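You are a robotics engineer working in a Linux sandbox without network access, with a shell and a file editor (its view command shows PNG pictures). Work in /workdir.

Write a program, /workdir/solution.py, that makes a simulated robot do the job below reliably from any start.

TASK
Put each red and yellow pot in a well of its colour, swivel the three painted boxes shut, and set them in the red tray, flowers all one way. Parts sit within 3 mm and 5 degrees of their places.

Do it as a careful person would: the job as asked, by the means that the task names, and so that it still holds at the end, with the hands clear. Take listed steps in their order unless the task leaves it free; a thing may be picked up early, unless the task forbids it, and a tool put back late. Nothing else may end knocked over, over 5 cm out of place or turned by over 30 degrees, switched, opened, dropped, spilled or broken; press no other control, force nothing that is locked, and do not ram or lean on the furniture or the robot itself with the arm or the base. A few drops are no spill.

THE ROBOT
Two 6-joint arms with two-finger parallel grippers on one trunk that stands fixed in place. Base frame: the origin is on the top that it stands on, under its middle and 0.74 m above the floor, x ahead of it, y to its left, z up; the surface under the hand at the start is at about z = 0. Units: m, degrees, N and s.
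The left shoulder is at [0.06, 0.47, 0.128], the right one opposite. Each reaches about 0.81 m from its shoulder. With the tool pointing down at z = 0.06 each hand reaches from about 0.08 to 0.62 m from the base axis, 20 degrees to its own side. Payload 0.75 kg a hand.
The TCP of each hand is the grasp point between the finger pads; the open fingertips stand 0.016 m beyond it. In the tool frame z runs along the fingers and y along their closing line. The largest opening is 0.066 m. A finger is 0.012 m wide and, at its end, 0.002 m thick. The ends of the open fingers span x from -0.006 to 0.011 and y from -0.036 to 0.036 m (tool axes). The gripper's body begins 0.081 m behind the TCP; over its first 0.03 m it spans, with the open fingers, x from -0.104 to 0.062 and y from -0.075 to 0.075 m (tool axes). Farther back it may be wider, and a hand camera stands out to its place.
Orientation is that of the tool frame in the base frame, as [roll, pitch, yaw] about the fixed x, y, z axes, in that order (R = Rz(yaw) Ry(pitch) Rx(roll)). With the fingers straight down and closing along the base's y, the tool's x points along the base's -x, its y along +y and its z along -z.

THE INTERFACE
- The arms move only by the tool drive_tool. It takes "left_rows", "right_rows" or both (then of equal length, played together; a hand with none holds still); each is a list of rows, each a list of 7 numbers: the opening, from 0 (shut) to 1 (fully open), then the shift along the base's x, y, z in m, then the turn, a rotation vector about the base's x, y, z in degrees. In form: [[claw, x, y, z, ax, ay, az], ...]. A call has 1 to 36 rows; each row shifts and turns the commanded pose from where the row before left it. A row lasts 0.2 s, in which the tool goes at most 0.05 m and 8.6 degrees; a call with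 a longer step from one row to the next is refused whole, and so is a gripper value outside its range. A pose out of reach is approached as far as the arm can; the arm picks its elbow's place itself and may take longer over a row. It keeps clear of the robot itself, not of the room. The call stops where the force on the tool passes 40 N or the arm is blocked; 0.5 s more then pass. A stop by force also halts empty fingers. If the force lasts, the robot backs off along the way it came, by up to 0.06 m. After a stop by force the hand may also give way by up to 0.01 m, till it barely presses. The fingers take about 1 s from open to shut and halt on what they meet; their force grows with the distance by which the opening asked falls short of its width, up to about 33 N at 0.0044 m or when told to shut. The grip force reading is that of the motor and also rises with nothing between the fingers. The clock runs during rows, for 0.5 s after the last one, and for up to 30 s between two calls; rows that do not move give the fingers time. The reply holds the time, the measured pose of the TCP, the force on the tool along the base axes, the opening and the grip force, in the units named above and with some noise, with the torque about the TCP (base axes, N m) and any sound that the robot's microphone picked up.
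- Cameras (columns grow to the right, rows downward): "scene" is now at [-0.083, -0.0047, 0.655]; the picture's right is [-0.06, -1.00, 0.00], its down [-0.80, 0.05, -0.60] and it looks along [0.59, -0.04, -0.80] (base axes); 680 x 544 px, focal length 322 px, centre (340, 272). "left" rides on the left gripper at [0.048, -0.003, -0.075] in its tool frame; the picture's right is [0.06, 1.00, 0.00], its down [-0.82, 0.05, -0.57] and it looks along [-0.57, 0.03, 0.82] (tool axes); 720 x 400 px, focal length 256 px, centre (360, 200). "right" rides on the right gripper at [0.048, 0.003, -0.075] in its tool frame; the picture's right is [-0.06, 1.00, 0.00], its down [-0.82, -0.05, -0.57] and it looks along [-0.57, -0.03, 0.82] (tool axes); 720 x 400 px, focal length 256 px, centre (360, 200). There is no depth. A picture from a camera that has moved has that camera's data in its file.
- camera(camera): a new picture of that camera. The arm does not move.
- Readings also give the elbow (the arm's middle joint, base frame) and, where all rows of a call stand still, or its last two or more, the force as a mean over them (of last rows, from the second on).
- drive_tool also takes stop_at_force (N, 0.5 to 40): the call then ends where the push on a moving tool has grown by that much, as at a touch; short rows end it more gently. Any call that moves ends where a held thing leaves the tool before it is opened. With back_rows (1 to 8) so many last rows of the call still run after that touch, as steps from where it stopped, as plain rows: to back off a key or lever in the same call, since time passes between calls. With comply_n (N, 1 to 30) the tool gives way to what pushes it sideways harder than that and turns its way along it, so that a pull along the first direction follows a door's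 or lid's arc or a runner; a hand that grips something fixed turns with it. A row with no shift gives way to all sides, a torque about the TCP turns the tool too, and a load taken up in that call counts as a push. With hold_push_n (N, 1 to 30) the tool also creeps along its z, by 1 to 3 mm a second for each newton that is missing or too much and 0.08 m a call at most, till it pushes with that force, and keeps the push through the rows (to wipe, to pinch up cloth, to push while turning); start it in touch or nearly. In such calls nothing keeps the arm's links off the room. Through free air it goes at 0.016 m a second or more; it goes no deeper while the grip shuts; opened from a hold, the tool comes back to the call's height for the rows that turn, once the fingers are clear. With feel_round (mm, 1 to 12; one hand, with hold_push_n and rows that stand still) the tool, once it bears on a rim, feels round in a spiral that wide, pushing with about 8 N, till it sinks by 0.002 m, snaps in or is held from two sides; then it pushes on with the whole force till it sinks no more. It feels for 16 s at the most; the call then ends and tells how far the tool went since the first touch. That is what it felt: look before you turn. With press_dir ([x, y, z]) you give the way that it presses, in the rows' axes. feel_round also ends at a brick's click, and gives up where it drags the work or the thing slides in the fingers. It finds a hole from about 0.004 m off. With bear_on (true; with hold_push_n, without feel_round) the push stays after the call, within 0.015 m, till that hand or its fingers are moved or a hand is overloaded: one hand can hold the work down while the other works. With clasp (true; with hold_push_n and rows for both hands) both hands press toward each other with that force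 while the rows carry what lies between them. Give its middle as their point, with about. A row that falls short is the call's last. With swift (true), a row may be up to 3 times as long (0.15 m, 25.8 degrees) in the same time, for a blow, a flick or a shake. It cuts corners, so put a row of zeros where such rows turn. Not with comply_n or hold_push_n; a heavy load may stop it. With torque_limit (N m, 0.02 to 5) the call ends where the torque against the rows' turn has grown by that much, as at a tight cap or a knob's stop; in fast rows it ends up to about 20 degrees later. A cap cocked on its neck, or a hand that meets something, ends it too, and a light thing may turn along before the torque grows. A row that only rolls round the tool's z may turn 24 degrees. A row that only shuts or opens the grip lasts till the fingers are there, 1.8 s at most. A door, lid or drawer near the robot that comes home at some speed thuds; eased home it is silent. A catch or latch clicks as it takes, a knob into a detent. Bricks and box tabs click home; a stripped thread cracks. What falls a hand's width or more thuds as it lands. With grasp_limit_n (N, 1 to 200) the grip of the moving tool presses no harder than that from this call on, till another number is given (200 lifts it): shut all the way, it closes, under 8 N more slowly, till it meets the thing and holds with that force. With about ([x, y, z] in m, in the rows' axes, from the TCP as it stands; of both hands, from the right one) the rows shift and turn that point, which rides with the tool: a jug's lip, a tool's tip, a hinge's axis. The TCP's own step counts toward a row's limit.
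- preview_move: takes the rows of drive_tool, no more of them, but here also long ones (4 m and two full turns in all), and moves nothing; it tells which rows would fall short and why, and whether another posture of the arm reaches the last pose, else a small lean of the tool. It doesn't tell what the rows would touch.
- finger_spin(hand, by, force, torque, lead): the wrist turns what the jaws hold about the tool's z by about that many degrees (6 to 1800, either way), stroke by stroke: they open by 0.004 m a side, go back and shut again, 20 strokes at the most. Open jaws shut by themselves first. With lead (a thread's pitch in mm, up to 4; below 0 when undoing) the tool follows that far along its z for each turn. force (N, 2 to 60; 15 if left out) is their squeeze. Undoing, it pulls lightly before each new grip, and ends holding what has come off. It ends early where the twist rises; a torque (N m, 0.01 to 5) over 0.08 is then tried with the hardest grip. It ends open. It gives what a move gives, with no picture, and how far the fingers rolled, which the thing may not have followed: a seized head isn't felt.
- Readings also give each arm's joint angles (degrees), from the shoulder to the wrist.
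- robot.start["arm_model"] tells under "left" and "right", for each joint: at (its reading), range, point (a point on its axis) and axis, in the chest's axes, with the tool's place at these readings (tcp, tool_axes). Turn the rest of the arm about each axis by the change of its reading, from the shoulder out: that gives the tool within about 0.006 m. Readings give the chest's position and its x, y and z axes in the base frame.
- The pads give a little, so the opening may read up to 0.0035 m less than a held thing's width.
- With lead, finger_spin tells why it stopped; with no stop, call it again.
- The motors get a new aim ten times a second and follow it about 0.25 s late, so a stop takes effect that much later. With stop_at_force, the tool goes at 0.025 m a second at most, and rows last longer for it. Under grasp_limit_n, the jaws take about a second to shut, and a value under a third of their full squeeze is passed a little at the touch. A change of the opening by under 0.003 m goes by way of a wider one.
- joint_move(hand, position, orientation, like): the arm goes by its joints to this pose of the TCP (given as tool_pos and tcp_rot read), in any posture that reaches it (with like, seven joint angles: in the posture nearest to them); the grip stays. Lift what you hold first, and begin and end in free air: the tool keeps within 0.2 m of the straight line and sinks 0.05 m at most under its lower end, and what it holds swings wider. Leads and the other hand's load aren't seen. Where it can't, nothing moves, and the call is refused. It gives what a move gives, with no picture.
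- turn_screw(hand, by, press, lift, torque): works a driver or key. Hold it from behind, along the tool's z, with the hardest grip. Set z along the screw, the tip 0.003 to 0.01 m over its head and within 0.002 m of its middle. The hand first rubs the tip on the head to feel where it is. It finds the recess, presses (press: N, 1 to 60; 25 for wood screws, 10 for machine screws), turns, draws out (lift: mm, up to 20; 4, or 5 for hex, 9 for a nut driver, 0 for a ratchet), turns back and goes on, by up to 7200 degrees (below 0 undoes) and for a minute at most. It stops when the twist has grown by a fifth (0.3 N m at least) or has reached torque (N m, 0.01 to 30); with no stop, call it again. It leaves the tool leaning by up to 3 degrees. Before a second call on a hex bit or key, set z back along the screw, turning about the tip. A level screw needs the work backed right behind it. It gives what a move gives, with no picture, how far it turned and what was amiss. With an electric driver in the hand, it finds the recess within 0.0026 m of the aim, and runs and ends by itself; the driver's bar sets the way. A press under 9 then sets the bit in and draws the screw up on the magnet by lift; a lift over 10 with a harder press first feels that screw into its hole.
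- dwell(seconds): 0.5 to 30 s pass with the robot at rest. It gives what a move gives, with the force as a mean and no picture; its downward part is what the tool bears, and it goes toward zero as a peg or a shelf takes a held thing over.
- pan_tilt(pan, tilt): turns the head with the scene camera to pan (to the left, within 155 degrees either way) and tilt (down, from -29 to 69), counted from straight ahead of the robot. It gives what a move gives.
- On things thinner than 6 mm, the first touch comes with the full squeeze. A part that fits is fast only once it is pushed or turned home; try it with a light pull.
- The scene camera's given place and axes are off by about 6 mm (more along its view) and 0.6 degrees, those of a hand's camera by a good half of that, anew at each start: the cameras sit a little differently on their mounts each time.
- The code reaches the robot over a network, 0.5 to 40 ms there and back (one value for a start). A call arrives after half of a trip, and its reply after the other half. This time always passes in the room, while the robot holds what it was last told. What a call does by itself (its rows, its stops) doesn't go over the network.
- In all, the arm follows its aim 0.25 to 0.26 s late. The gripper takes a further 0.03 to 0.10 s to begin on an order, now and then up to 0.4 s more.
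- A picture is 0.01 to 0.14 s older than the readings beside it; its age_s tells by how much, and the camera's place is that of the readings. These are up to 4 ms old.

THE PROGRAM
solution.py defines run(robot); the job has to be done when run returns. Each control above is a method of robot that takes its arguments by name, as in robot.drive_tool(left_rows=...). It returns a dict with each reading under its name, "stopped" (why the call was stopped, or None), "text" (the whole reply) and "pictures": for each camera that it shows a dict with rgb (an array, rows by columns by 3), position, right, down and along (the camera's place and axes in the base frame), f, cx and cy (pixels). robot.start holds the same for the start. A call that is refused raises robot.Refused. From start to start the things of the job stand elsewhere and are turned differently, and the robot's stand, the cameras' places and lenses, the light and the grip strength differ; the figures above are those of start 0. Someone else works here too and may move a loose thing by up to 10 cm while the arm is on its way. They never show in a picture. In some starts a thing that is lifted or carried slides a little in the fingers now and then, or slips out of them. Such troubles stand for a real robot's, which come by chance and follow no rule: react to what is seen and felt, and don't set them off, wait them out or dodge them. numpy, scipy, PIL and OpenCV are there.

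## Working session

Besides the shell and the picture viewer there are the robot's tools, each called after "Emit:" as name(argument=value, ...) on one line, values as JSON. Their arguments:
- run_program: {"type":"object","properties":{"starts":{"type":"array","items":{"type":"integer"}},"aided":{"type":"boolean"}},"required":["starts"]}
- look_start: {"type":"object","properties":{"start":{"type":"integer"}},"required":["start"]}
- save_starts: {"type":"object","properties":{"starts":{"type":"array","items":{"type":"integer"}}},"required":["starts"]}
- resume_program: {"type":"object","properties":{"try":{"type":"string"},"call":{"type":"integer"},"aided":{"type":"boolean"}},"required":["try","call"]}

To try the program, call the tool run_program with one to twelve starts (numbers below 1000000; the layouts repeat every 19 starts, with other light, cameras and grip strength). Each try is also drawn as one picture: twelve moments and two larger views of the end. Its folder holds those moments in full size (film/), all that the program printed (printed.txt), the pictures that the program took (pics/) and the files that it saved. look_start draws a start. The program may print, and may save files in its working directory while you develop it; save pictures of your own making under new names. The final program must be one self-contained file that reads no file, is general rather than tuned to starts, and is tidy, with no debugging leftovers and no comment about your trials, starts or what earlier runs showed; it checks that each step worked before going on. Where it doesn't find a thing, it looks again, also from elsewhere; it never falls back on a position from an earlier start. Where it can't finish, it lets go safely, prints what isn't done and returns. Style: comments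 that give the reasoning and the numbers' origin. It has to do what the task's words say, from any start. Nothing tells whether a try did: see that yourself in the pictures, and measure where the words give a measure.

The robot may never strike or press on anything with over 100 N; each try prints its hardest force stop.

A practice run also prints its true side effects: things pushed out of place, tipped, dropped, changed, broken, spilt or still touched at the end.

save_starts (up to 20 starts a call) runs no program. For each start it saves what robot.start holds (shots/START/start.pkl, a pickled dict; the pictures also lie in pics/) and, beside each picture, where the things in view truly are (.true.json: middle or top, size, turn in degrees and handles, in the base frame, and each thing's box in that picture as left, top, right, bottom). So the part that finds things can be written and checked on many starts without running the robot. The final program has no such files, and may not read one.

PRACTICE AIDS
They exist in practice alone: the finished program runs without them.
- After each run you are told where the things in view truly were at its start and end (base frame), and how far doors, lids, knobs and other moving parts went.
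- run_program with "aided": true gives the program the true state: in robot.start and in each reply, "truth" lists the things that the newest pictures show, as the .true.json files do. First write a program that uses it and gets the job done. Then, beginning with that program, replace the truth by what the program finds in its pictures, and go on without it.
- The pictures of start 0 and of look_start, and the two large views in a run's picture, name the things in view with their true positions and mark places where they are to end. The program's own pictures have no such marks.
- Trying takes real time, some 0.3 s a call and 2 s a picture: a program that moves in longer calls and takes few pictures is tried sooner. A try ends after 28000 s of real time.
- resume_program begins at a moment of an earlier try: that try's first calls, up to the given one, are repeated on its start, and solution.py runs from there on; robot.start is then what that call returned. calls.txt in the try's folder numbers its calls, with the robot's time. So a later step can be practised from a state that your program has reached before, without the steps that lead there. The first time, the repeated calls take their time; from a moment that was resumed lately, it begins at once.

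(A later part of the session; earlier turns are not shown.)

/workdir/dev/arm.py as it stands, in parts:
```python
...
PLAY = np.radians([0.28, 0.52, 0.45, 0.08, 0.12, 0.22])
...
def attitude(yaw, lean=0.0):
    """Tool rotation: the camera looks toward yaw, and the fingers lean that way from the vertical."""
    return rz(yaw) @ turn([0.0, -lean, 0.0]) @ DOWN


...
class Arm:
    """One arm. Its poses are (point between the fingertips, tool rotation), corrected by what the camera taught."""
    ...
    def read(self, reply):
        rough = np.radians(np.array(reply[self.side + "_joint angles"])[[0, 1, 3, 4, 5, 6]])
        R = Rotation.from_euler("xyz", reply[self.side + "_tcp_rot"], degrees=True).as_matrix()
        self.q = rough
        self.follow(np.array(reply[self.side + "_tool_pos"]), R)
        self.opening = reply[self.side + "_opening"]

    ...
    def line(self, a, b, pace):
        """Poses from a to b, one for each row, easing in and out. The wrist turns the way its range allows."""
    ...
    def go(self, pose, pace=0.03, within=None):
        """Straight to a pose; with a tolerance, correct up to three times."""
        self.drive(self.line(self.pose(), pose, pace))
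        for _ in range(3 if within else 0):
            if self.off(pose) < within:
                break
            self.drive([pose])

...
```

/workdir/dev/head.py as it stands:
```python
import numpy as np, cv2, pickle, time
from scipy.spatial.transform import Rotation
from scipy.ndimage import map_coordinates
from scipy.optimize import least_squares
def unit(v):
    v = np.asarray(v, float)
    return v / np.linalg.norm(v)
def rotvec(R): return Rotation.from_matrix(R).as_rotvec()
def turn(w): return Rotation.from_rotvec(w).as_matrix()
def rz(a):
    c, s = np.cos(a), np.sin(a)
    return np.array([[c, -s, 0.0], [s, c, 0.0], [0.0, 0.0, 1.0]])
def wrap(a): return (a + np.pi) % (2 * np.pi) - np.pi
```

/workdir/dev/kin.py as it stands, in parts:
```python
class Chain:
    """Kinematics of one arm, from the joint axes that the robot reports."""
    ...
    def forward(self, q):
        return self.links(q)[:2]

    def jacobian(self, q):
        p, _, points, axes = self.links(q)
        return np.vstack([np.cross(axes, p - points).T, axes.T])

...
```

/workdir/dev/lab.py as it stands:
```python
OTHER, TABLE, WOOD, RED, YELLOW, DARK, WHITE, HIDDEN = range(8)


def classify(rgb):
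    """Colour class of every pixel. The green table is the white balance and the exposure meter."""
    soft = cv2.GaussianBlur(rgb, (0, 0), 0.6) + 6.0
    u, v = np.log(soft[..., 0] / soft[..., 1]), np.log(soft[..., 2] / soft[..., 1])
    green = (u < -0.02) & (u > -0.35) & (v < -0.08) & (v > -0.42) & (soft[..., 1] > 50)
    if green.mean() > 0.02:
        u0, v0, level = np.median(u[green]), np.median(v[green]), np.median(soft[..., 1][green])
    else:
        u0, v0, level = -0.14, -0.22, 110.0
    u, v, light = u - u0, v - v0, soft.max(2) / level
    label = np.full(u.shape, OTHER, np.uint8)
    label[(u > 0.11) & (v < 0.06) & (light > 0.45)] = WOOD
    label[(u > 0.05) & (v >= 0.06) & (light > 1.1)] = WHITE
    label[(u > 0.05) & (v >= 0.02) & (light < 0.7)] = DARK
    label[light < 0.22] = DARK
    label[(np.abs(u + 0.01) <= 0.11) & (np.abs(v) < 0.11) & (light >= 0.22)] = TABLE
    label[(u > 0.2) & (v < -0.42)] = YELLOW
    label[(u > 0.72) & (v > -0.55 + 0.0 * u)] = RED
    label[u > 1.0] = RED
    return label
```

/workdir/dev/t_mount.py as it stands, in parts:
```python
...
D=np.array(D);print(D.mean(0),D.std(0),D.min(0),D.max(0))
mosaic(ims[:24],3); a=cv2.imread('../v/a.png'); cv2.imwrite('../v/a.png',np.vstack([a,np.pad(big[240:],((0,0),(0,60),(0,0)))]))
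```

```bash
cd /workdir/dev; cat arm.py lib.py t_fit.py; sed -n '/^def run/,$p' ../solution.py
```

```text
DOWN = np.diag([-1.0, 1.0, -1.0])       # the tool pointing down, its camera looking toward +x
FULL_OPENING = 0.066
WRIST_LENGTH = 0.2                      # from the TCP back to the wrist's centre, in the arm model

# A joint stays put until its aim is this far away (friction over stiffness, from small test moves).
# The figures are a little low on purpose: falling short is mended by one more step, overshoot is not.
PLAY = np.radians([0.28, 0.52, 0.45, 0.08, 0.12, 0.22])


class Trouble(Exception):
    """A step did not work out; the caller lets go safely and looks at the table afresh."""


def attitude(yaw, lean=0.0):
    """Tool rotation: the camera looks toward yaw, and the fingers lean that way from the vertical."""
    return rz(yaw) @ turn([0.0, -lean, 0.0]) @ DOWN


def heading(R):
    return np.arctan2(-R[0, 1], R[1, 1])


class Arm:
    """One arm. Its poses are (point between the fingertips, tool rotation), corrected by what the camera taught."""

    def __init__(self, robot, side):
        self.robot, self.side = robot, side
        self.sign = 1.0 if side == "left" else -1.0
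        self.chain = Chain(robot.start["arm_model"][side], np.array(robot.start["chest position"]))
        self.read(robot.start)
        self.aim, self.play, self.sag = self.q.copy(), np.zeros(6), np.zeros(6)
        self.claw = self.opening
        self.load = None
        # Unknown errors of the readings: six joint zeros, then a shift and a turn in the tool's frame.
        # The task gives their effect: some millimetres and 2 to 6 degrees at the fingertips.
        self.error = np.zeros(12)
        self.doubt = np.diag(np.r_[np.radians([0.8, 0.8, 0.8, 2.5, 2.5, 3.0]), [0.002] * 3, [0.005] * 3] ** 2)

    def read(self, reply):
        rough = np.radians(np.array(reply[self.side + "_joint angles"])[[0, 1, 3, 4, 5, 6]])
        R = Rotation.from_euler("xyz", reply[self.side + "_tcp_rot"], degrees=True).as_matrix()
        self.q = rough
        self.follow(np.array(reply[self.side + "_tool_pos"]), R)
        self.opening = reply[self.side + "_opening"]

    def follow(self, p, R):
        """The tool's pose is read more finely than the joints, so they are worked out from it."""
        q = self.chain.inverse(p, R, self.q)
        if q is not None:
            self.q = q

    def pose(self, q=None):
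        p, R = self.chain.forward((self.q if q is None else q) + self.error[:6])
        return p + R @ (TIP + self.error[6:9]), R @ turn(self.error[9:])

    def solve(self, pose, near=None):
        """Joint readings for a pose, or None if it lies beyond the joints' ranges."""
        R = pose[1] @ turn(-self.error[9:])
        if near is None:
            bearing = self.polar(pose[0])[0]
            near = np.array([-self.sign * bearing, 0.3, 1.5, 0.0, 1.3, self.sign * wrap(heading(R) - bearing)])
        q = self.chain.inverse(pose[0] - R @ (TIP + self.error[6:9]), R, near + self.error[:6])
        if q is None:
            return None
        q = q - self.error[:6]
        margin = np.radians([3, 3, 10, 3, 3, 3])        # a nearly straight elbow cannot be steered finely
        return q if ((q > self.chain.range[:, 0] + margin) & (q < self.chain.range[:, 1] - margin)).all() else None

    def polar(self, point):
        d = point[:2] - self.chain.shoulder[:2]
        return np.arctan2(d[1], d[0]), np.hypot(*d)

    def at_polar(self, bearing, radius, z):
        return np.r_[self.chain.shoulder[:2] + radius * np.array([np.cos(bearing), np.sin(bearing)]), z]

    def line(self, a, b, pace):
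        """Poses from a to b, one for each row, easing in and out. The wrist turns the way its range allows."""
        yaws = [self.polar(p)[0] + wrap(heading(R) - self.polar(p)[0]) for p, R in (a, b)]
        tilts = [rotvec(rz(-yaw) @ R @ DOWN) for yaw, (_, R) in zip(yaws, (a, b))]
        turning = np.hypot(yaws[1] - yaws[0], np.linalg.norm(tilts[1] - tilts[0]))
        count = int(np.ceil(1.3 * max(np.linalg.norm(b[0] - a[0]) / pace, turning / 0.135, 0.01)))
        even = np.arange(1, count + 1) / count
        return [(a[0] + s * (b[0] - a[0]),
                 rz(yaws[0] + s * (yaws[1] - yaws[0])) @ turn(tilts[0] + s * (tilts[1] - tilts[0])) @ DOWN)
                for s in even - 0.28 * np.sin(2 * np.pi * even) / (2 * np.pi)]

    def joints(self, poses, q=None):
        path, q = [], self.q if q is None else q
        for pose in poses:
            q = self.solve(pose, q)
            if q is None:
                return None
            path.append(q)
        return path

    def rows(self, aims):
        """drive_tool rows that lead the joints' aim through these angles; a row allows 0.05 m and 8.6 degrees."""
        rows, (p, R) = [], self.chain.forward(self.aim)
        for aim in aims:
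            p2, R2 = self.chain.forward(aim)
            shift, spin = p2 - p, np.degrees(rotvec(R2 @ R.T))
            parts = int(max(np.linalg.norm(shift) / 0.049, np.linalg.norm(spin) / 8.5)) + 1
            rows += [[float(v) for v in np.r_[min(self.claw / FULL_OPENING, 1.0), shift / parts, spin / parts]]] * parts
            p, R = p2, R2
        return rows

    def send(self, rows, **options):
        for first in range(0, len(rows), 36):
            reply = self.robot.drive_tool(**{self.side + "_rows": rows[first:first + 36]}, **options)
            self.read(reply)
            if reply["stopped"] or "out of reach" in reply["text"]:
                # The command ended somewhere unknown; it is close to where the arm is.
                self.aim, self.play = self.q + self.sag, np.zeros(6)
                raise Trouble("the %s arm was stopped: %s" % (self.side, reply["stopped"] or "out of reach"))

    def drive(self, poses, free=True):
        """Go through the poses. Every joint's aim leads by its play, and is centred again at the end,
        so that the arm does not creep. A free move also shows how far the joints sag."""
        path = self.joints(poses)
        if path is None:
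            raise Trouble("the %s arm cannot reach a pose" % self.side)
        aims, last, lead = [], self.q, np.zeros(6)
        for q in path:
            moved = np.abs(q - last) > np.radians(0.03)
            lead = np.where(moved, PLAY * np.sign(q - last), lead)
            last = np.where(moved, q, last)
            aims.append(last + self.sag + lead)
        aims += [aims[-1]] * HOLD + [last + self.sag]
        rows = self.rows(aims)
        self.aim = aims[-1]
        self.send(rows)
        if free:
            self.sag = self.sag + SAGGAIN * (last - self.q)

    def go(self, pose, pace=0.03, within=None):
        """Straight to a pose; with a tolerance, correct up to three times."""
        self.drive(self.line(self.pose(), pose, pace))
        for _ in range(3 if within else 0):
            if self.off(pose) < within:
                break
            self.drive([pose])

    def off(self, pose):
        """Distance from a pose; a turn counts by what it does at a box's end."""
        p, R = self.pose()
        return max(np.linalg.norm(p - pose[0]), BOX_HALF[0] * np.linalg.norm(rotvec(R @ pose[1].T)))
import os
for _f in ['head','kin','lab','shapes','view','hand']: exec(open(f'/workdir/dev/{_f}.py').read())
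np.set_printoptions(precision=2,suppress=True,linewidth=170)
def tool(r,h): return np.array(r[h+'_tool_pos']),Rotation.from_euler('xyz',r[h+'_tcp_rot'],degrees=True).as_matrix()
def mount(r,h):
    v=View(r['pictures'][h]); p,R=tool(r,h); return R.T@(v.place-p), v.axes@R
def mosaic(ims,n,f='/workdir/v/a.png'):
    ims=list(ims)
    while len(ims)%n: ims.append(ims[0]*0)
    cv2.imwrite(f,np.vstack([np.hstack(ims[i:i+n]) for i in range(0,len(ims),n)]))
exec(open('lib.py').read())
real=[0,1,3,4,5,6]
def handview(r,h,m):
    p,R=tool(r,h); v=View(r['pictures'][h],p+R@m[0],m[1]@R.T)
    for s in(-1,1): v.hide(v.pixel((finger_outline(r[h+'_opening'],s)-m[0])@m[1].T),4)
    return v
def dataset(runs):
  out=[]
  for run in runs:
    log=pickle.load(open(f'../runs/{run}/log.pkl','rb')); S=log[0][1]; M={}
    for h in('left','right'):
        c,A=mount(S,h); M[h]=(locate_mount(View(S['pictures'][h]),c,A,S[h+'_opening'])[0],A,c)
    last=dict(S)
    for tag,r,cmd in log[1:]:
        last={**last,**r}; r=dict(last)
        for h in('left','right'):
            if h in r.get('pictures',{}):
                v=View(r['pictures'][h]); R=v.axes.T@M[h][1]; p=v.place-R@M[h][2]; p0,R0=tool(r,h)
                r['dd']=np.r_[(p-p0)*1000,np.degrees(rotvec(R@R0.T))]
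                r[h+'_tool_pos']=p; r[h+'_tcp_rot']=Rotation.from_matrix(R).as_euler('xyz',degrees=True)
        for h in('left','right'):
            if h in r.get('pictures',{}):
                p,R=tool(r,h); v=handview(r,h,M[h])
                T=[t for t in r['truth'] if 'pine' in t['name'] or 'tray' in t['name']]
                if not T: continue
                t=min(T,key=lambda t:np.linalg.norm(np.array(t['centre'][:2])-p[:2]))
                if np.linalg.norm(np.array(t['centre'][:2])-p[:2])>0.06: continue
                tray='tray' in t['name']; yaw=np.radians(t['yaw']+(90 if tray else 0))
                sp=grid(np.array(t['centre']),0.035,0.003)
                rt,yw=search(v,tray_probes() if tray else box_probes(LID_OPEN),sp,yaw+np.radians(np.arange(-12,13,3)))
                k=rt.argmax()
                out.append(dict(run=run,tag=tag,h=h,r={a:b for a,b in r.items() if a!='pictures'},v=v,t=t,tray=tray,x0=np.r_[sp[k,:2],yw[k]],rate=rt[k],M=M[h],S={a:b for a,b in S.items() if a!='pictures'}))
  return out
def posefn(d):
    v=d['v']; p,R=tool(d['r'],d['h'])
    def pose(x):
        E=turn([x[5],x[6],0]); C=p+[0,0,x[4]]+E@(v.place-p); A=v.axes@E.T
        return A@rz(x[2]),A@(np.r_[x[:2],0]-C),x[3]
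    return pose
def dofit(d,x0=None,reaches=(14,10,6,4,2.5,2)):
    F=Fit(d['v'],tray_edges if d['tray'] else box_edges,posefn(d),np.r_[d['x0'],LID_OPEN,0,0,0] if x0 is None else x0,[.02,.02,.2,.02,.015,.07,.07],reaches)
    return F
def draw(d,F):
    im=d['v'].rgb.astype('u1')[...,::-1].copy(); R,t,lid=posefn(d)(F.x)
    for kind,pts,w,ol in (tray_edges if d['tray'] else box_edges)(d['v'],R,t,lid):
        for u in d['v'].pixel((swivel(pts,lid) if ol else pts)@R.T+t): cv2.circle(im,tuple(np.rint(u*16).astype(int)),12,(255,0,0),-1,cv2.LINE_AA,4)
    return im
if __name__=='__main__':
    D=dataset(['005_start3','005_start16','005_start8'])
    ims=[]
    for d in D:
        F=dofit(d); d['x']=F.x; d['share']=F.share; d['sigma']=F.sigma
        ims.append(draw(d,F)[:260,120:620])
    print(np.percentile([d['share'] for d in D],[0,5,25,50,90]), np.percentile([d['rate'] for d in D],[0,5,25,50,90]))
    mosaic(ims[::16],3); dd=np.array([d['r']['dd'] for d in D]); print(dd.mean(0),dd.std(0),np.abs(dd).max(0))
    pickle.dump([{k:v for k,v in d.items() if k!='v'} for d in D],open('/tmp/fits.pkl','wb'))
    # mean textures
    def tex(tray,z,lid=False):
        acc=[];H=(0.075,0.115) if tray else (0.056,0.03); res=0.0002 if not tray else 0.0003
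        gx,gy=np.meshgrid(np.arange(-H[0],H[0],res),np.arange(-H[1],H[1],res)); P=np.stack([gx,gy,gx*0+z],-1)
        for d in D:
            if d['tray']!=tray or d['share']<0.45: continue
            R,t,l=posefn(d)(d['x']); u=d['v'].pixel((swivel(P,l) if lid else P)@R.T+t).astype('f4')
            a=cv2.remap(d['v'].rgb,u[...,0],u[...,1],cv2.INTER_LINEAR); a[d['v'].labels(u)==HIDDEN]=np.nan; acc.append(a.astype('f2'))
        return np.nan_to_num(np.nanmean(np.array(acc),0,dtype='f4'))[...,::-1].astype('u1')
    a=np.vstack([tex(False,BOX_TOP),tex(False,LID_TOP,True)]); b=tex(True,TRAY_TOP)
    cv2.imwrite('../v/b.png',np.hstack([np.pad(a,((0,len(b)-len(a)),(0,0),(0,0))),b]))
def run(robot):
    global HOLD
    np.set_printoptions(precision=2,suppress=True,linewidth=170)
    L,R=Arm(robot,'left'),Arm(robot,'right'); out=open('out.txt','w'); rng=np.random.default_rng(1)
    def pic(c,n):
        r=robot.camera(camera=c); pickle.dump(r['pictures'][c],open(n+'.pkl','wb')); cv2.imwrite(n+'.png',r['pictures'][c]['rgb'][...,::-1])
    A=np.array
    L.go((A([.26,.47,.25]),attitude(0))); R.go((A([.26,-.47,.27]),attitude(0)))
    robot.pan_tilt(pan=0,tilt=53); pic('scene','park')
    for HOLD in (0,1,3):
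      for a,c in ((L,A([.3,.1,.09])),(R,A([.25,-.25,.1]))):
        E=[]
        a.go((c,attitude(-a.sign*.7)))
        for k in range(8):
            big=k%2==0
            p=a.pose()[0]+rng.uniform(-1,1,3)*(.002 if not big else .012)+([0,0,.03*(1 if k%4==0 else -1)] if big else 0); T=(p,attitude(-a.sign*.7+rng.uniform(-1,1)*(.1 if big else .02)))
            e=[]
            for i in range(3):
                if i==0: a.go(T,0.015)
                else: a.drive([T])
                e+=[np.linalg.norm(a.pose()[0]-p)*1000,np.degrees(np.linalg.norm(rotvec(a.pose()[1]@T[1].T)))]
            p0=a.pose()[0]; a.read(robot.dwell(seconds=1.0)); E.append(e+[np.linalg.norm(a.pose()[0]-p0)*1000])
        E=A(E); print(HOLD,a.side,'big',E[::2].mean(0),'small',E[1::2].mean(0),'sag',np.degrees(a.sag),file=out)
      
    HOLD=1
    L.go((A([.28,.20,.16]),attitude(-np.pi/2+0.0,np.radians(35))))
    for i,y in enumerate((0,90,170)):
        R.go((A([.28,-.14,.10]),attitude(np.radians(y)))); pic('left','g%d'%i)
    R.go((A([.26,-.3,.27]),attitude(1.5)));R.go((A([.26,-.47,.27]),attitude(0)))
    L.go((A([.2,.2,.16]),attitude(np.radians(-135),np.radians(25)))); pic('left','g3')
    L.go((A([.3,.25,.25]),attitude(np.radians(-45),0)));L.go((A([.26,.47,.25]),attitude(0)))
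    R.go((A([.3,-.3,.2]),attitude(np.radians(-70),np.radians(15)))); pic('right','g4')
    R.go((A([.42,-.35,.2]),attitude(np.radians(55),np.radians(15)))); pic('right','g5')
    out.close()
```

```bash
cd /workdir/runs/006_start9; python3 -c "
import cv2,numpy as np
ims=[cv2.imread(f'g{i}.png') for i in range(6)]
cv2.imwrite('/workdir/v/a.png',np.vstack([np.hstack(ims[i:i+2]) for i in (0,2,4)]))
cv2.imwrite('/workdir/v/b.png',cv2.resize(cv2.imread('park.png'),None,fx=2,fy=2,interpolation=cv2.INTER_CUBIC))
"; cat calls.txt | tail -30
```

```text
190 258.4 s dwell
191 260.0 s drive_tool
192 261.5 s drive_tool
193 263.0 s drive_tool
194 264.5 s dwell
195 266.2 s drive_tool
196 267.7 s drive_tool
197 269.2 s drive_tool
198 270.8 s dwell
199 272.3 s drive_tool
200 273.8 s drive_tool
201 275.4 s drive_tool
202 276.9 s dwell
203 280.0 s drive_tool
204 282.3 s drive_tool
205 282.3 s camera
206 286.5 s drive_tool
207 286.5 s camera
208 290.2 s drive_tool
209 290.2 s camera
210 294.3 s drive_tool
211 298.2 s drive_tool
212 300.7 s drive_tool
213 300.7 s camera
214 304.9 s drive_tool
215 307.8 s drive_tool
216 311.1 s drive_tool
217 311.1 s camera
218 316.3 s drive_tool
219 316.3 s camera
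```

View /workdir/v/a.png

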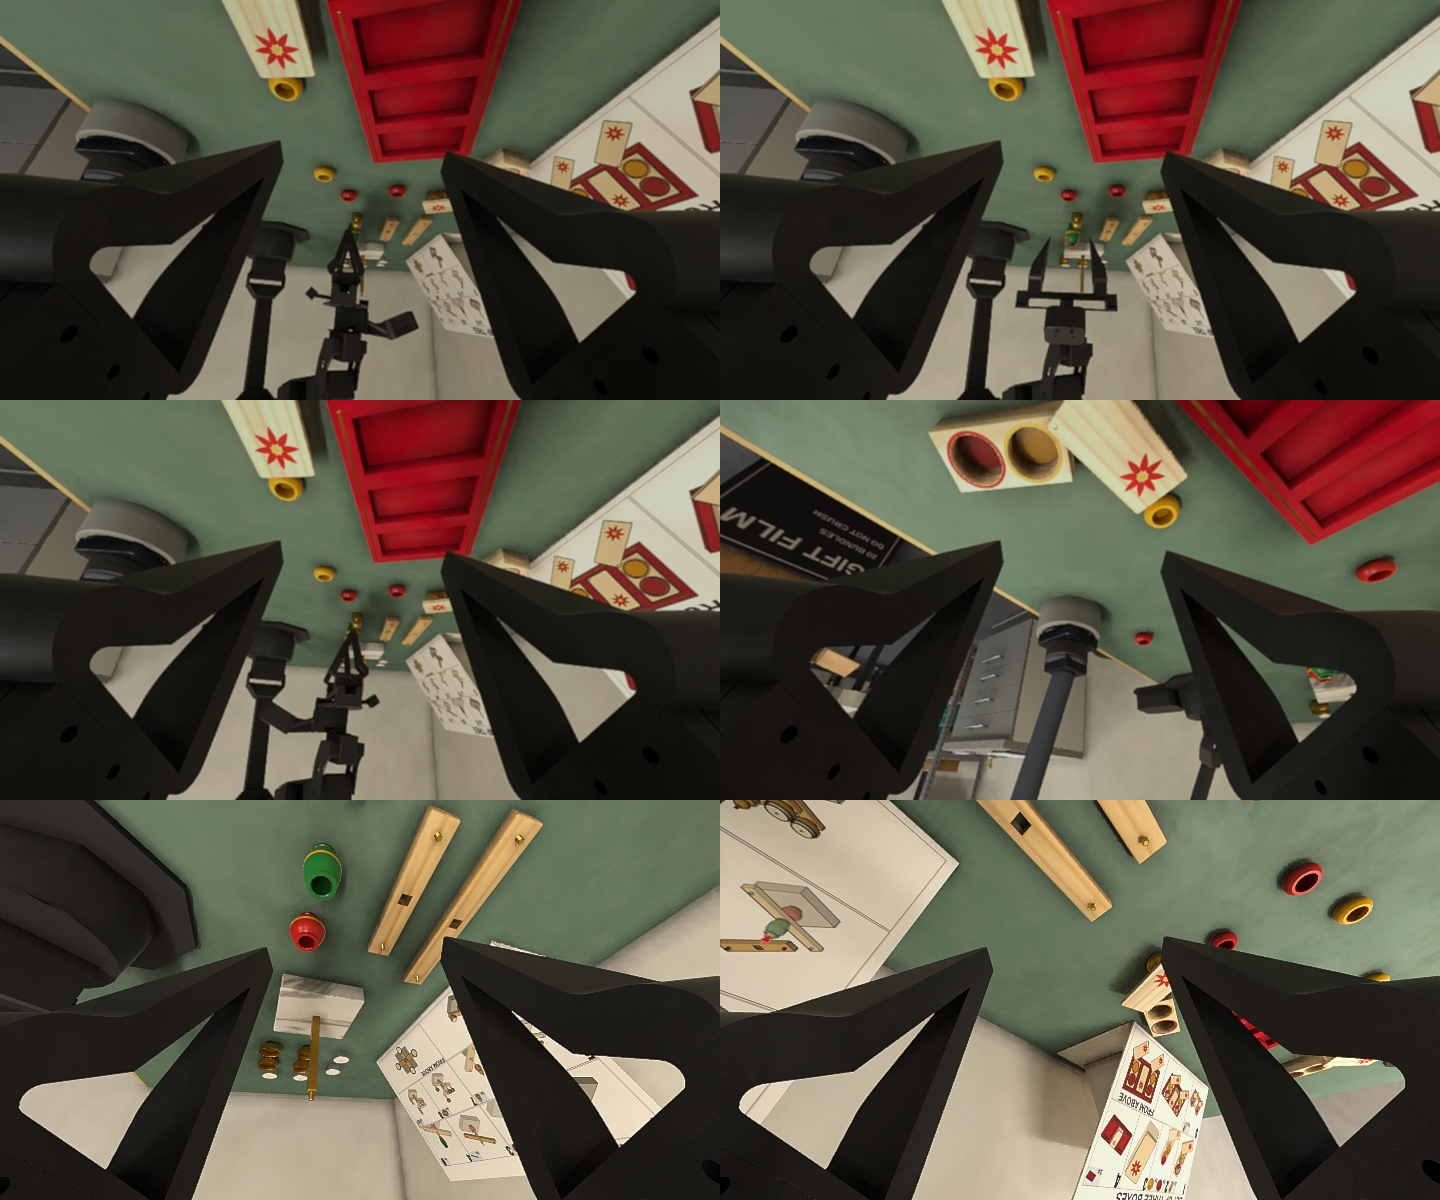

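View /workdir/v/b.png

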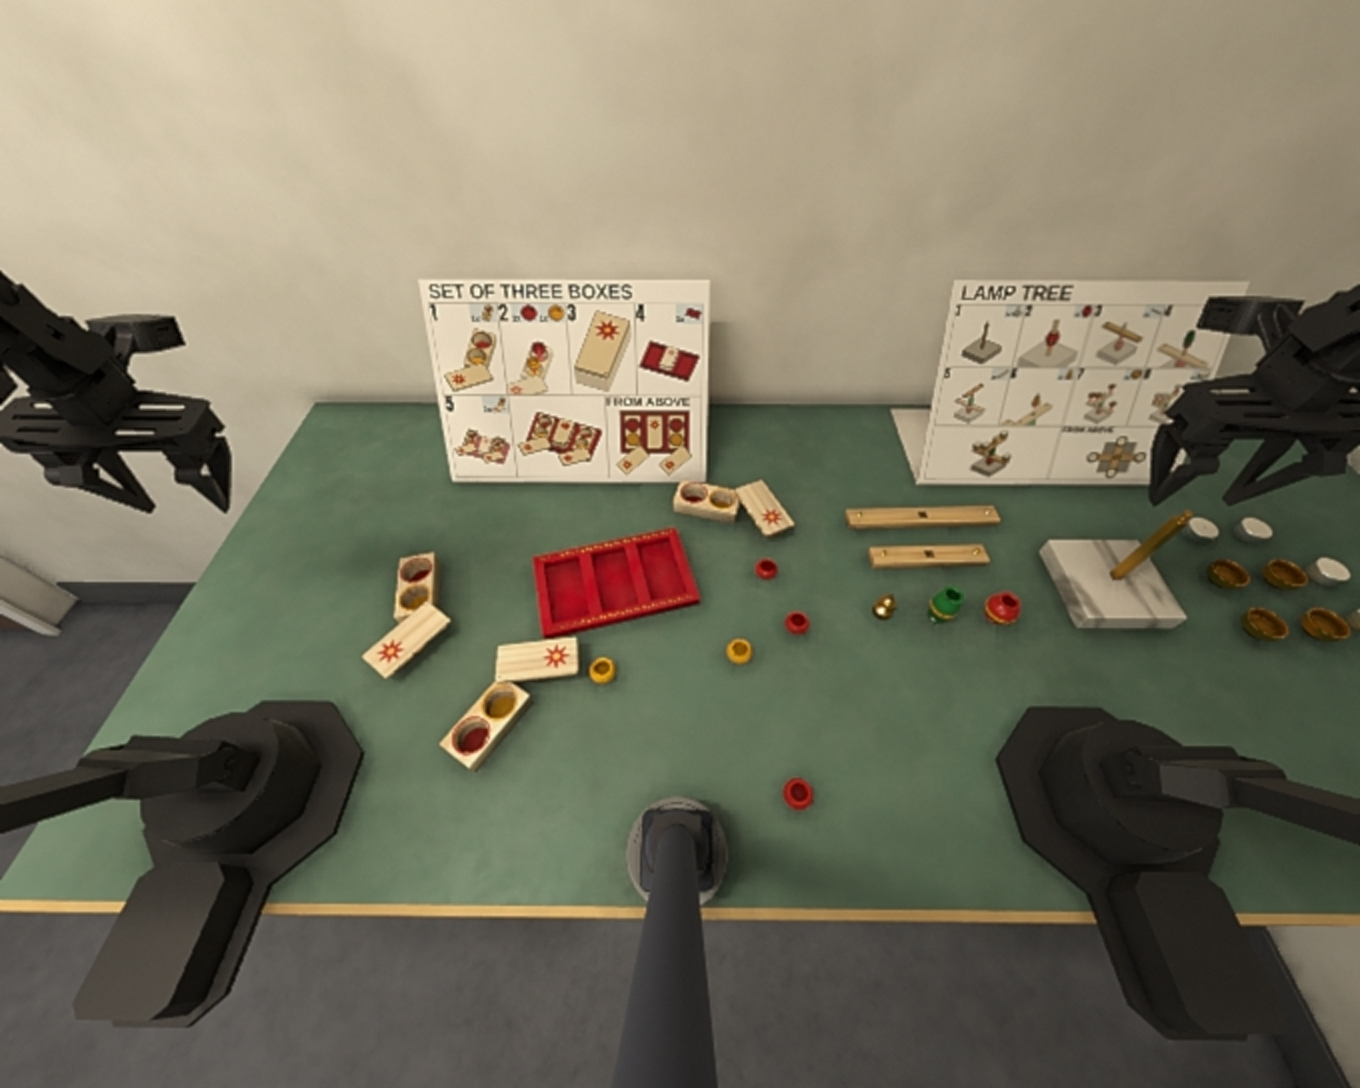

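```bash
cd /workdir/dev; cat head.py kin.py lab.py shapes.py view.py hand.py arm.py > ../solution.py; cat >> ../solution.py <<'EOF'
HOLD=1; SAGGAIN=0.5
def run(robot):
    L,R=Arm(robot,'left'),Arm(robot,'right'); rng=np.random.default_rng(1); A=np.array; log=[]
    R.go((A([.26,-.47,.27]),attitude(0)))
    for n,(a,c,y) in enumerate(((L,A([.3,.1,.09]),-.7),(L,A([.27,.3,.09]),.5),(L,A([.26,.47,.25]),0),(R,A([.3,.02,.1]),1.0))):
        a.go((c,attitude(y)))
        if n==2: continue
        for k in range(70):
            amp=rng.choice([0.5,1.0,2.0]); hold=int(rng.choice([0,0,2,5]))
            aim=a.q+a.sag+rng.uniform(-1,1,6)*PLAY*amp if k%5 else a.aim
            rows=a.rows([aim]+[aim]*hold); a.aim=aim; q0=a.q.copy()
            r=robot.drive_tool(**{a.side+'_rows':rows}); a.read(r)
            log.append((n,r['t'],hold,aim.copy(),q0,a.q.copy(),r[a.side+'_wrist_force']))
    pickle.dump(log,open('log.pkl','wb'))
EOF
```

```text
(no output)
```

Emit:
run_program(starts=[9], aided=true)

```text
start 9: the program ran to its end; ended at 245 s after 215 calls; force stops 0; side effects: none; picture: runs/007_start9/film.png
truly, at the start (base frame, m): red gift tray middle [0.342, 0.094, 0.008], turned -74.0 degrees; painted pine box middle [0.323, 0.367, 0.013], turned 14.0 degrees; yellow pot middle [0.205, 0.097, 0.009], turned 23.0 degrees; red pot middle [0.275, -0.158, 0.009], turned -78.0 degrees; painted pine box middle [0.136, 0.226, 0.013], turned 148.0 degrees; yellow pot middle [0.233, -0.078, 0.009], turned -17.0 degrees; red pot middle [0.363, -0.125, 0.009], turned 148.0 degrees; painted pine box middle [0.489, -0.042, 0.013], turned 75.0 degrees; yellow pot middle [0.443, -0.142, 0.009], turned 129.0 degrees; red pot middle [0.061, -0.133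, 0.009], turned -160.0 degrees; painted swivel lid middle [0.209, 0.177, 0.03], turned to 130.0 degrees (shut 0.0, open 135.0); painted swivel lid middle [0.237, 0.348, 0.03], turned to 130.0 degrees (shut 0.0, open 135.0); painted swivel lid middle [0.463, -0.126, 0.03], turned to 130.0 degrees (shut 0.0, open 135.0); brass top nut middle [0.298, -0.28, 0.023], turned -90.0 degrees; gift set leaflet middle [0.635, 0.17, 0.133], turned -90.0 degrees; green bead middle [0.293, -0.355, 0.028], turned -90.0 degrees
truly, at the end (base frame, m): red gift tray middle [0.342, 0.094, 0.008], turned -74.0 degrees; painted pine box middle [0.323, 0.367, 0.013], turned 14.0 degrees; yellow pot middle [0.205, 0.097, 0.009], turned 23.0 degrees; red pot middle [0.275, -0.158, 0.009], turned -78.0 degrees; painted pine box middle [0.136, 0.226, 0.013], turned 148.0 degrees; yellow pot middle [0.233, -0.078, 0.009], turned -17.0 degrees; red pot middle [0.363, -0.125, 0.009], turned 148.0 degrees; painted pine box middle [0.489, -0.042, 0.013], turned 75.0 degrees; yellow pot middle [0.443, -0.142, 0.009], turned 129.0 degrees; red pot middle [0.061, -0.133, 0.009], turned -160.0 degrees; painted swivel lid middle [0.209, 0.177, 0.03], turned to 130.0 degrees (shut 0.0, open 135.0); painted swivel lid middle [0.463, -0.126, 0.03], turned to 130.0 degrees (shut 0.0, open 135.0); painted swivel lid middle [0.237, 0.348, 0.03], turned to 130.0 degrees (shut 0.0, open 135.0); brass top nut middle [0.298, -0.28, 0.023], turned -90.0 degrees; green bead middle [0.293, -0.355, 0.028], turned -90.0 degrees; short lamp arm middle [0.388, -0.365, 0.012], turned -88.0 degrees
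truly, parts that move: painted swivel lid turns from 0 (shut) to 135 (open) degrees: 130 at the start, 130 to 130 on the way, 130 at the end; painted swivel lid turns from 0 (shut) to 135 (open) degrees: 130 at the start, 130 to 130 on the way, 130 at the end; painted swivel lid turns from 0 (shut) to 135 (open) degrees: 130 at the start, 130 to 130 on the way, 130 at the end; painted swivel lid turns from 0 (shut) to 135 (open) degrees: 130 at the start, 130 to 130 on the way, 130 at the end
```

```bash
cd /workdir/dev; cat > t_sys.py <<'EOF'
exec(open('lib.py').read())
log=pickle.load(open('../runs/007_start9/log.pkl','rb'))
img=np.full((3*330,6*300,3),255,'u1')
for row,n in enumerate((0,1,3)):
    E=[e for e in log if e[0]==n]
    print(np.diff([e[1] for e in E])[:10],[e[2] for e in E][1:11])
    for j in range(6):
        B=np.array([.3,.6,.5,.1,.15,.25])[j]*3
        ox,oy=j*300+150,row*330+165
        cv2.line(img,(ox-140,oy),(ox+140,oy),(200,200,200)); cv2.line(img,(ox,oy-150),(ox,oy+150),(200,200,200))
        for e in E:
            x=np.degrees(e[3]-e[5])[j]; y=np.degrees(e[5]-e[4])[j]
            cv2.circle(img,(int(ox+x/B*140),int(oy-y/B*300)),2,{0:(255,0,0),2:(0,160,0),5:(0,0,255)}[e[2]],-1)
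        cv2.putText(img,'j%d +-%.2f'%(j+1,B),(ox-140,oy-140),0,0.5,(0,0,0))
cv2.imwrite('../v/a.png',img)
EOF
python3 t_sys.py
```

```text
[1.7 1.1 0.7 0.7 1.7 1.1 1.1 1.8 1.7 1.7] [5, 2, 0, 0, 5, 2, 2, 5, 5, 5]
[1.1 0.7 0.7 1.1 1.1 1.8 0.7 0.7 1.7 0.7] [2, 0, 0, 2, 2, 5, 0, 0, 5, 0]
[0.7 0.7 1.1 1.7 0.7 1.1 1.1 0.9 0.8 0.7] [0, 0, 2, 5, 0, 2, 2, 0, 0, 0]
```

View /workdir/v/a.png

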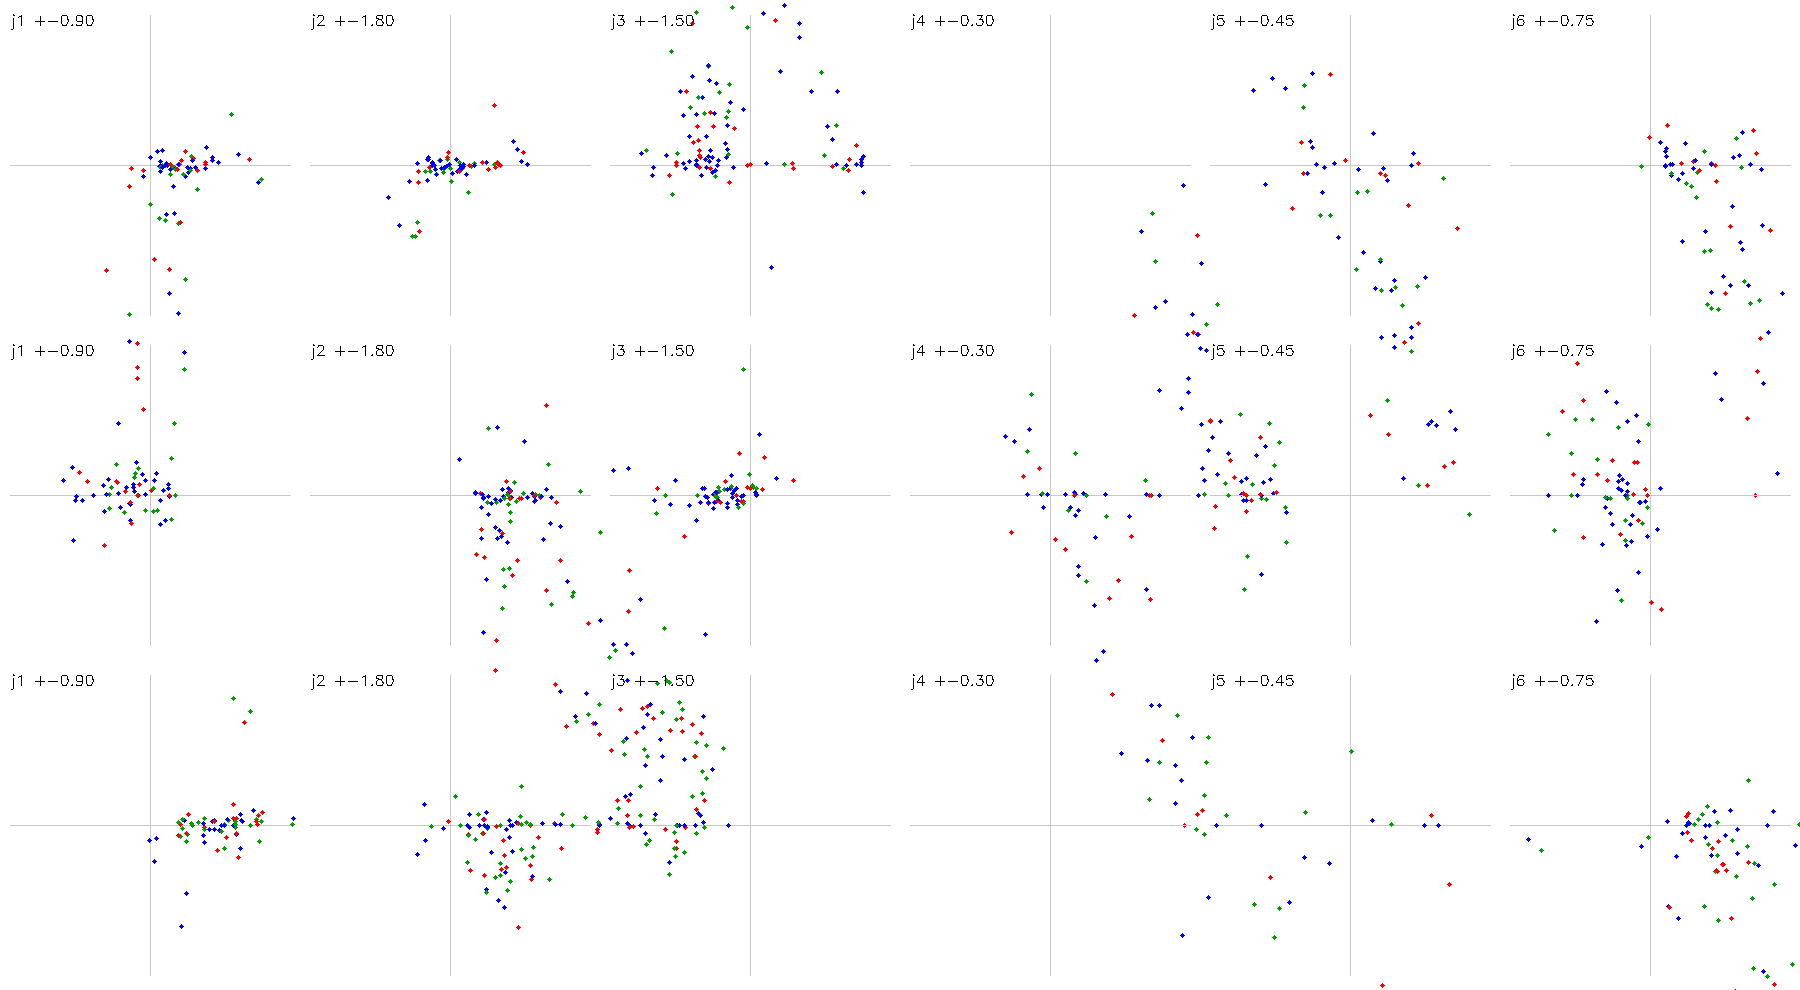

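```bash
cd /workdir/dev; cat > t_sys.py <<'EOF'
exec(open('lib.py').read())
log=pickle.load(open('../runs/007_start9/log.pkl','rb'))
img=np.full((6*190,1800,3),255,'u1')
for col,n in enumerate((0,3)):
    E=[e for e in log if e[0]==n]
    for j in range(6):
        a=np.degrees([e[3][j] for e in E]); q=np.degrees([e[5][j] for e in E]); lo,hi=min(a.min(),q.min()),max(a.max(),q.max())
        for s,c in((a,(0,0,255)),(q,(255,0,0))):
            P=np.c_[col*900+10+np.arange(len(s))*12.5,j*190+185-(s-lo)/(hi-lo)*175].astype('i4'); cv2.polylines(img,[P],False,c,1,cv2.LINE_AA)
            for p in P: cv2.circle(img,tuple(p),2,c,-1)
        cv2.putText(img,'j%d span %.2f'%(j+1,hi-lo),(col*900+400,j*190+15),0,0.5,(0,0,0))
cv2.imwrite('../v/a.png',img)
EOF
python3 t_sys.py
```

```text
(no output)
```

View /workdir/v/a.png

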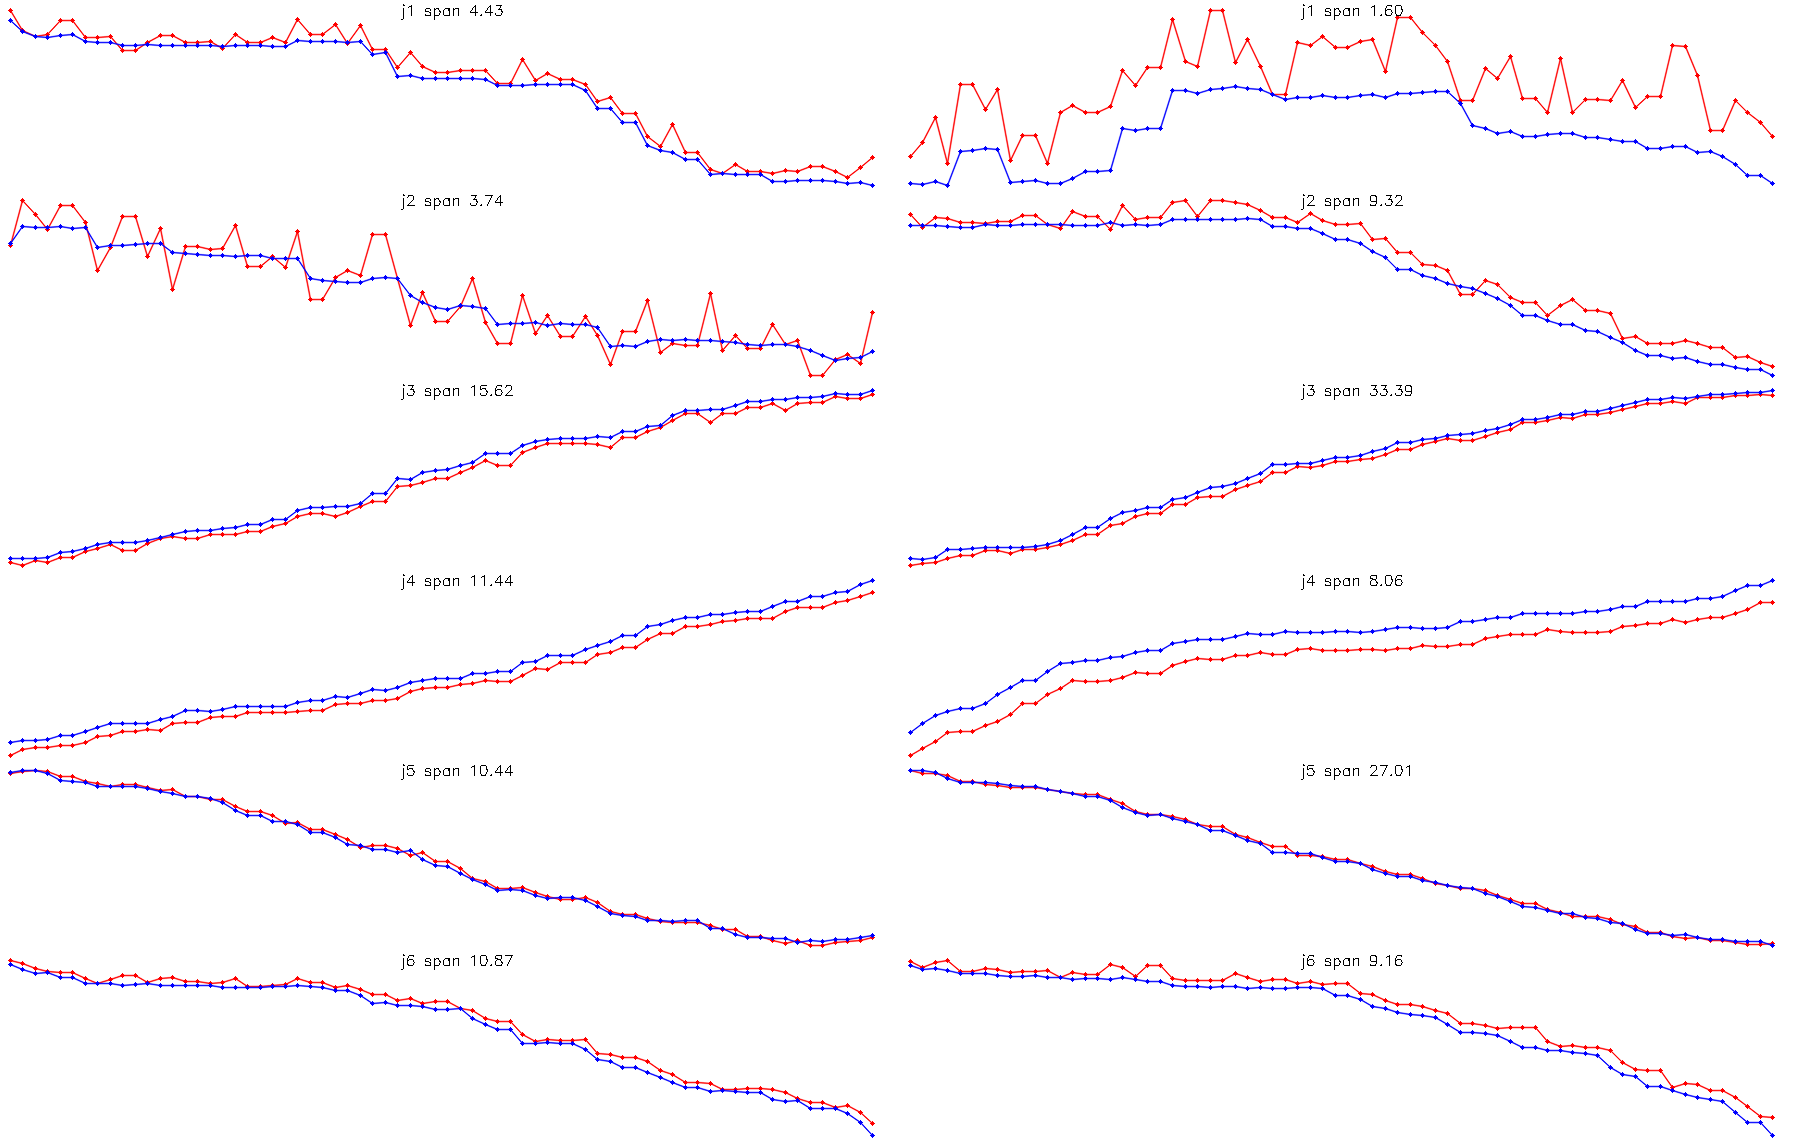

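```bash
cd /workdir/dev; cat > t_sys.py <<'EOF'
exec(open('lib.py').read())
log=pickle.load(open('../runs/007_start9/log.pkl','rb'))
S=pickle.load(open('../shots/9/start.pkl','rb'))
print(S['left_tool_pos'],S['left_tcp_rot'],S['right_tool_pos'],S['right_tcp_rot'])
img=np.full((2*330,6*300,3),255,'u1')
for row,(side,segs) in enumerate((('left',(0,1)),('right',(3,)))):
    C=Chain(S['arm_model'][side],np.array(S['chest position']))
    P=[]
    for n in segs:
        E=[e for e in log if e[0]==n]
        P+=[(b[1]-a[1],a[3],b[3],b[4],b[5]) for a,b in zip(E,E[1:])]
    T,A0,A1,Q0,Q1=map(np.array,zip(*P))
    Ji=np.array([np.linalg.inv(C.jacobian(a)) for a in A1]); Rs=np.array([C.forward(a)[1] for a in A1])
    def off(x): return np.degrees(np.einsum('nij,nj->ni',Ji,np.c_[np.tile(x[:3]/1000,(len(T),1)),Rs@np.radians(x[3:6])]))+x[18:24]
    def sim(x):
        o=off(x); b,cr,tf=x[6:12],x[12:18],x[24]; q=np.degrees(Q0).copy()
        for i in range(100):
            t=(i+.5)*T/100; s=np.clip((t-x[25])/0.2,0,1)[:,None]
            e=np.degrees(A0*(1-s)+A1*s)+o-q; c=np.clip(e,-b,b)
            q+=(c*cr+(e-c)/tf)*T[:,None]/100
        return q-np.degrees(Q1)
    x0=np.r_[np.zeros(6),[.3,.6,.5,.1,.15,.25],[.1]*6,np.zeros(6),.1,.1]
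    f=least_squares(lambda x:np.r_[sim(x).ravel(),x[18:24]*.3],x0,loss='soft_l1',f_scale=.05); x=f.x
    print(side,'dp,dR',x[:6],'band',x[6:12],'creep',x[12:18],'sag',x[18:24],x[24:],'\n rms',sim(x).std(0),np.median(np.abs(sim(x)),0))
    X=np.degrees(A1-Q1)+off(x); Y=np.degrees(Q1-Q0)
    for j in range(6):
        B=np.array([.3,.6,.5,.1,.15,.25])[j]*3; ox,oy=j*300+150,row*330+165
        cv2.line(img,(ox-140,oy),(ox+140,oy),(200,200,200)); cv2.line(img,(ox,oy-150),(ox,oy+150),(200,200,200))
        for a,y,t in zip(X[:,j],Y[:,j],T): cv2.circle(img,(int(ox+a/B*140),int(oy-np.clip(y/B*200,-150,150))),2,(255,0,0) if t<1 else (0,160,0) if t<1.5 else (0,0,255),-1)
        cv2.putText(img,'j%d +-%.2f'%(j+1,B),(ox-140,oy-140),0,0.5,(0,0,0))
cv2.imwrite('../v/a.png',img)
EOF
python3 t_sys.py
```

```text
[0.3135, 0.1633, 0.2426] [179.0, -0.8, 179.7] [0.2816, -0.0604, 0.2658] [-178.9, -0.7, -179.5]
left dp,dR [-6.44  1.94 10.85  1.65 -0.48 -0.13] band [0.26 0.9  0.56 0.33 0.16 0.25] creep [0.01 0.03 0.09 0.12 0.07 0.2 ] sag [-0.21  1.76 -0.32 -0.69 -0.35  0.  ] [ 0.24 -0.24] 
 rms [0.07 0.09 0.1  0.13 0.13 0.14] [0.04 0.02 0.04 0.1  0.09 0.09]
right dp,dR [-0.41 -1.8   2.01 -1.01  0.13 -0.34] band [0.34 1.78 0.43 0.22 0.43 0.69] creep [0.05 0.09 0.02 0.18 0.09 0.03] sag [ 0.02 -0.8   0.63  0.05 -0.48 -0.01] [ 0.02 -0.22] 
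 rms [0.05 0.16 0.31 0.11 0.27 0.14] [0.02 0.11 0.19 0.05 0.16 0.06]
```

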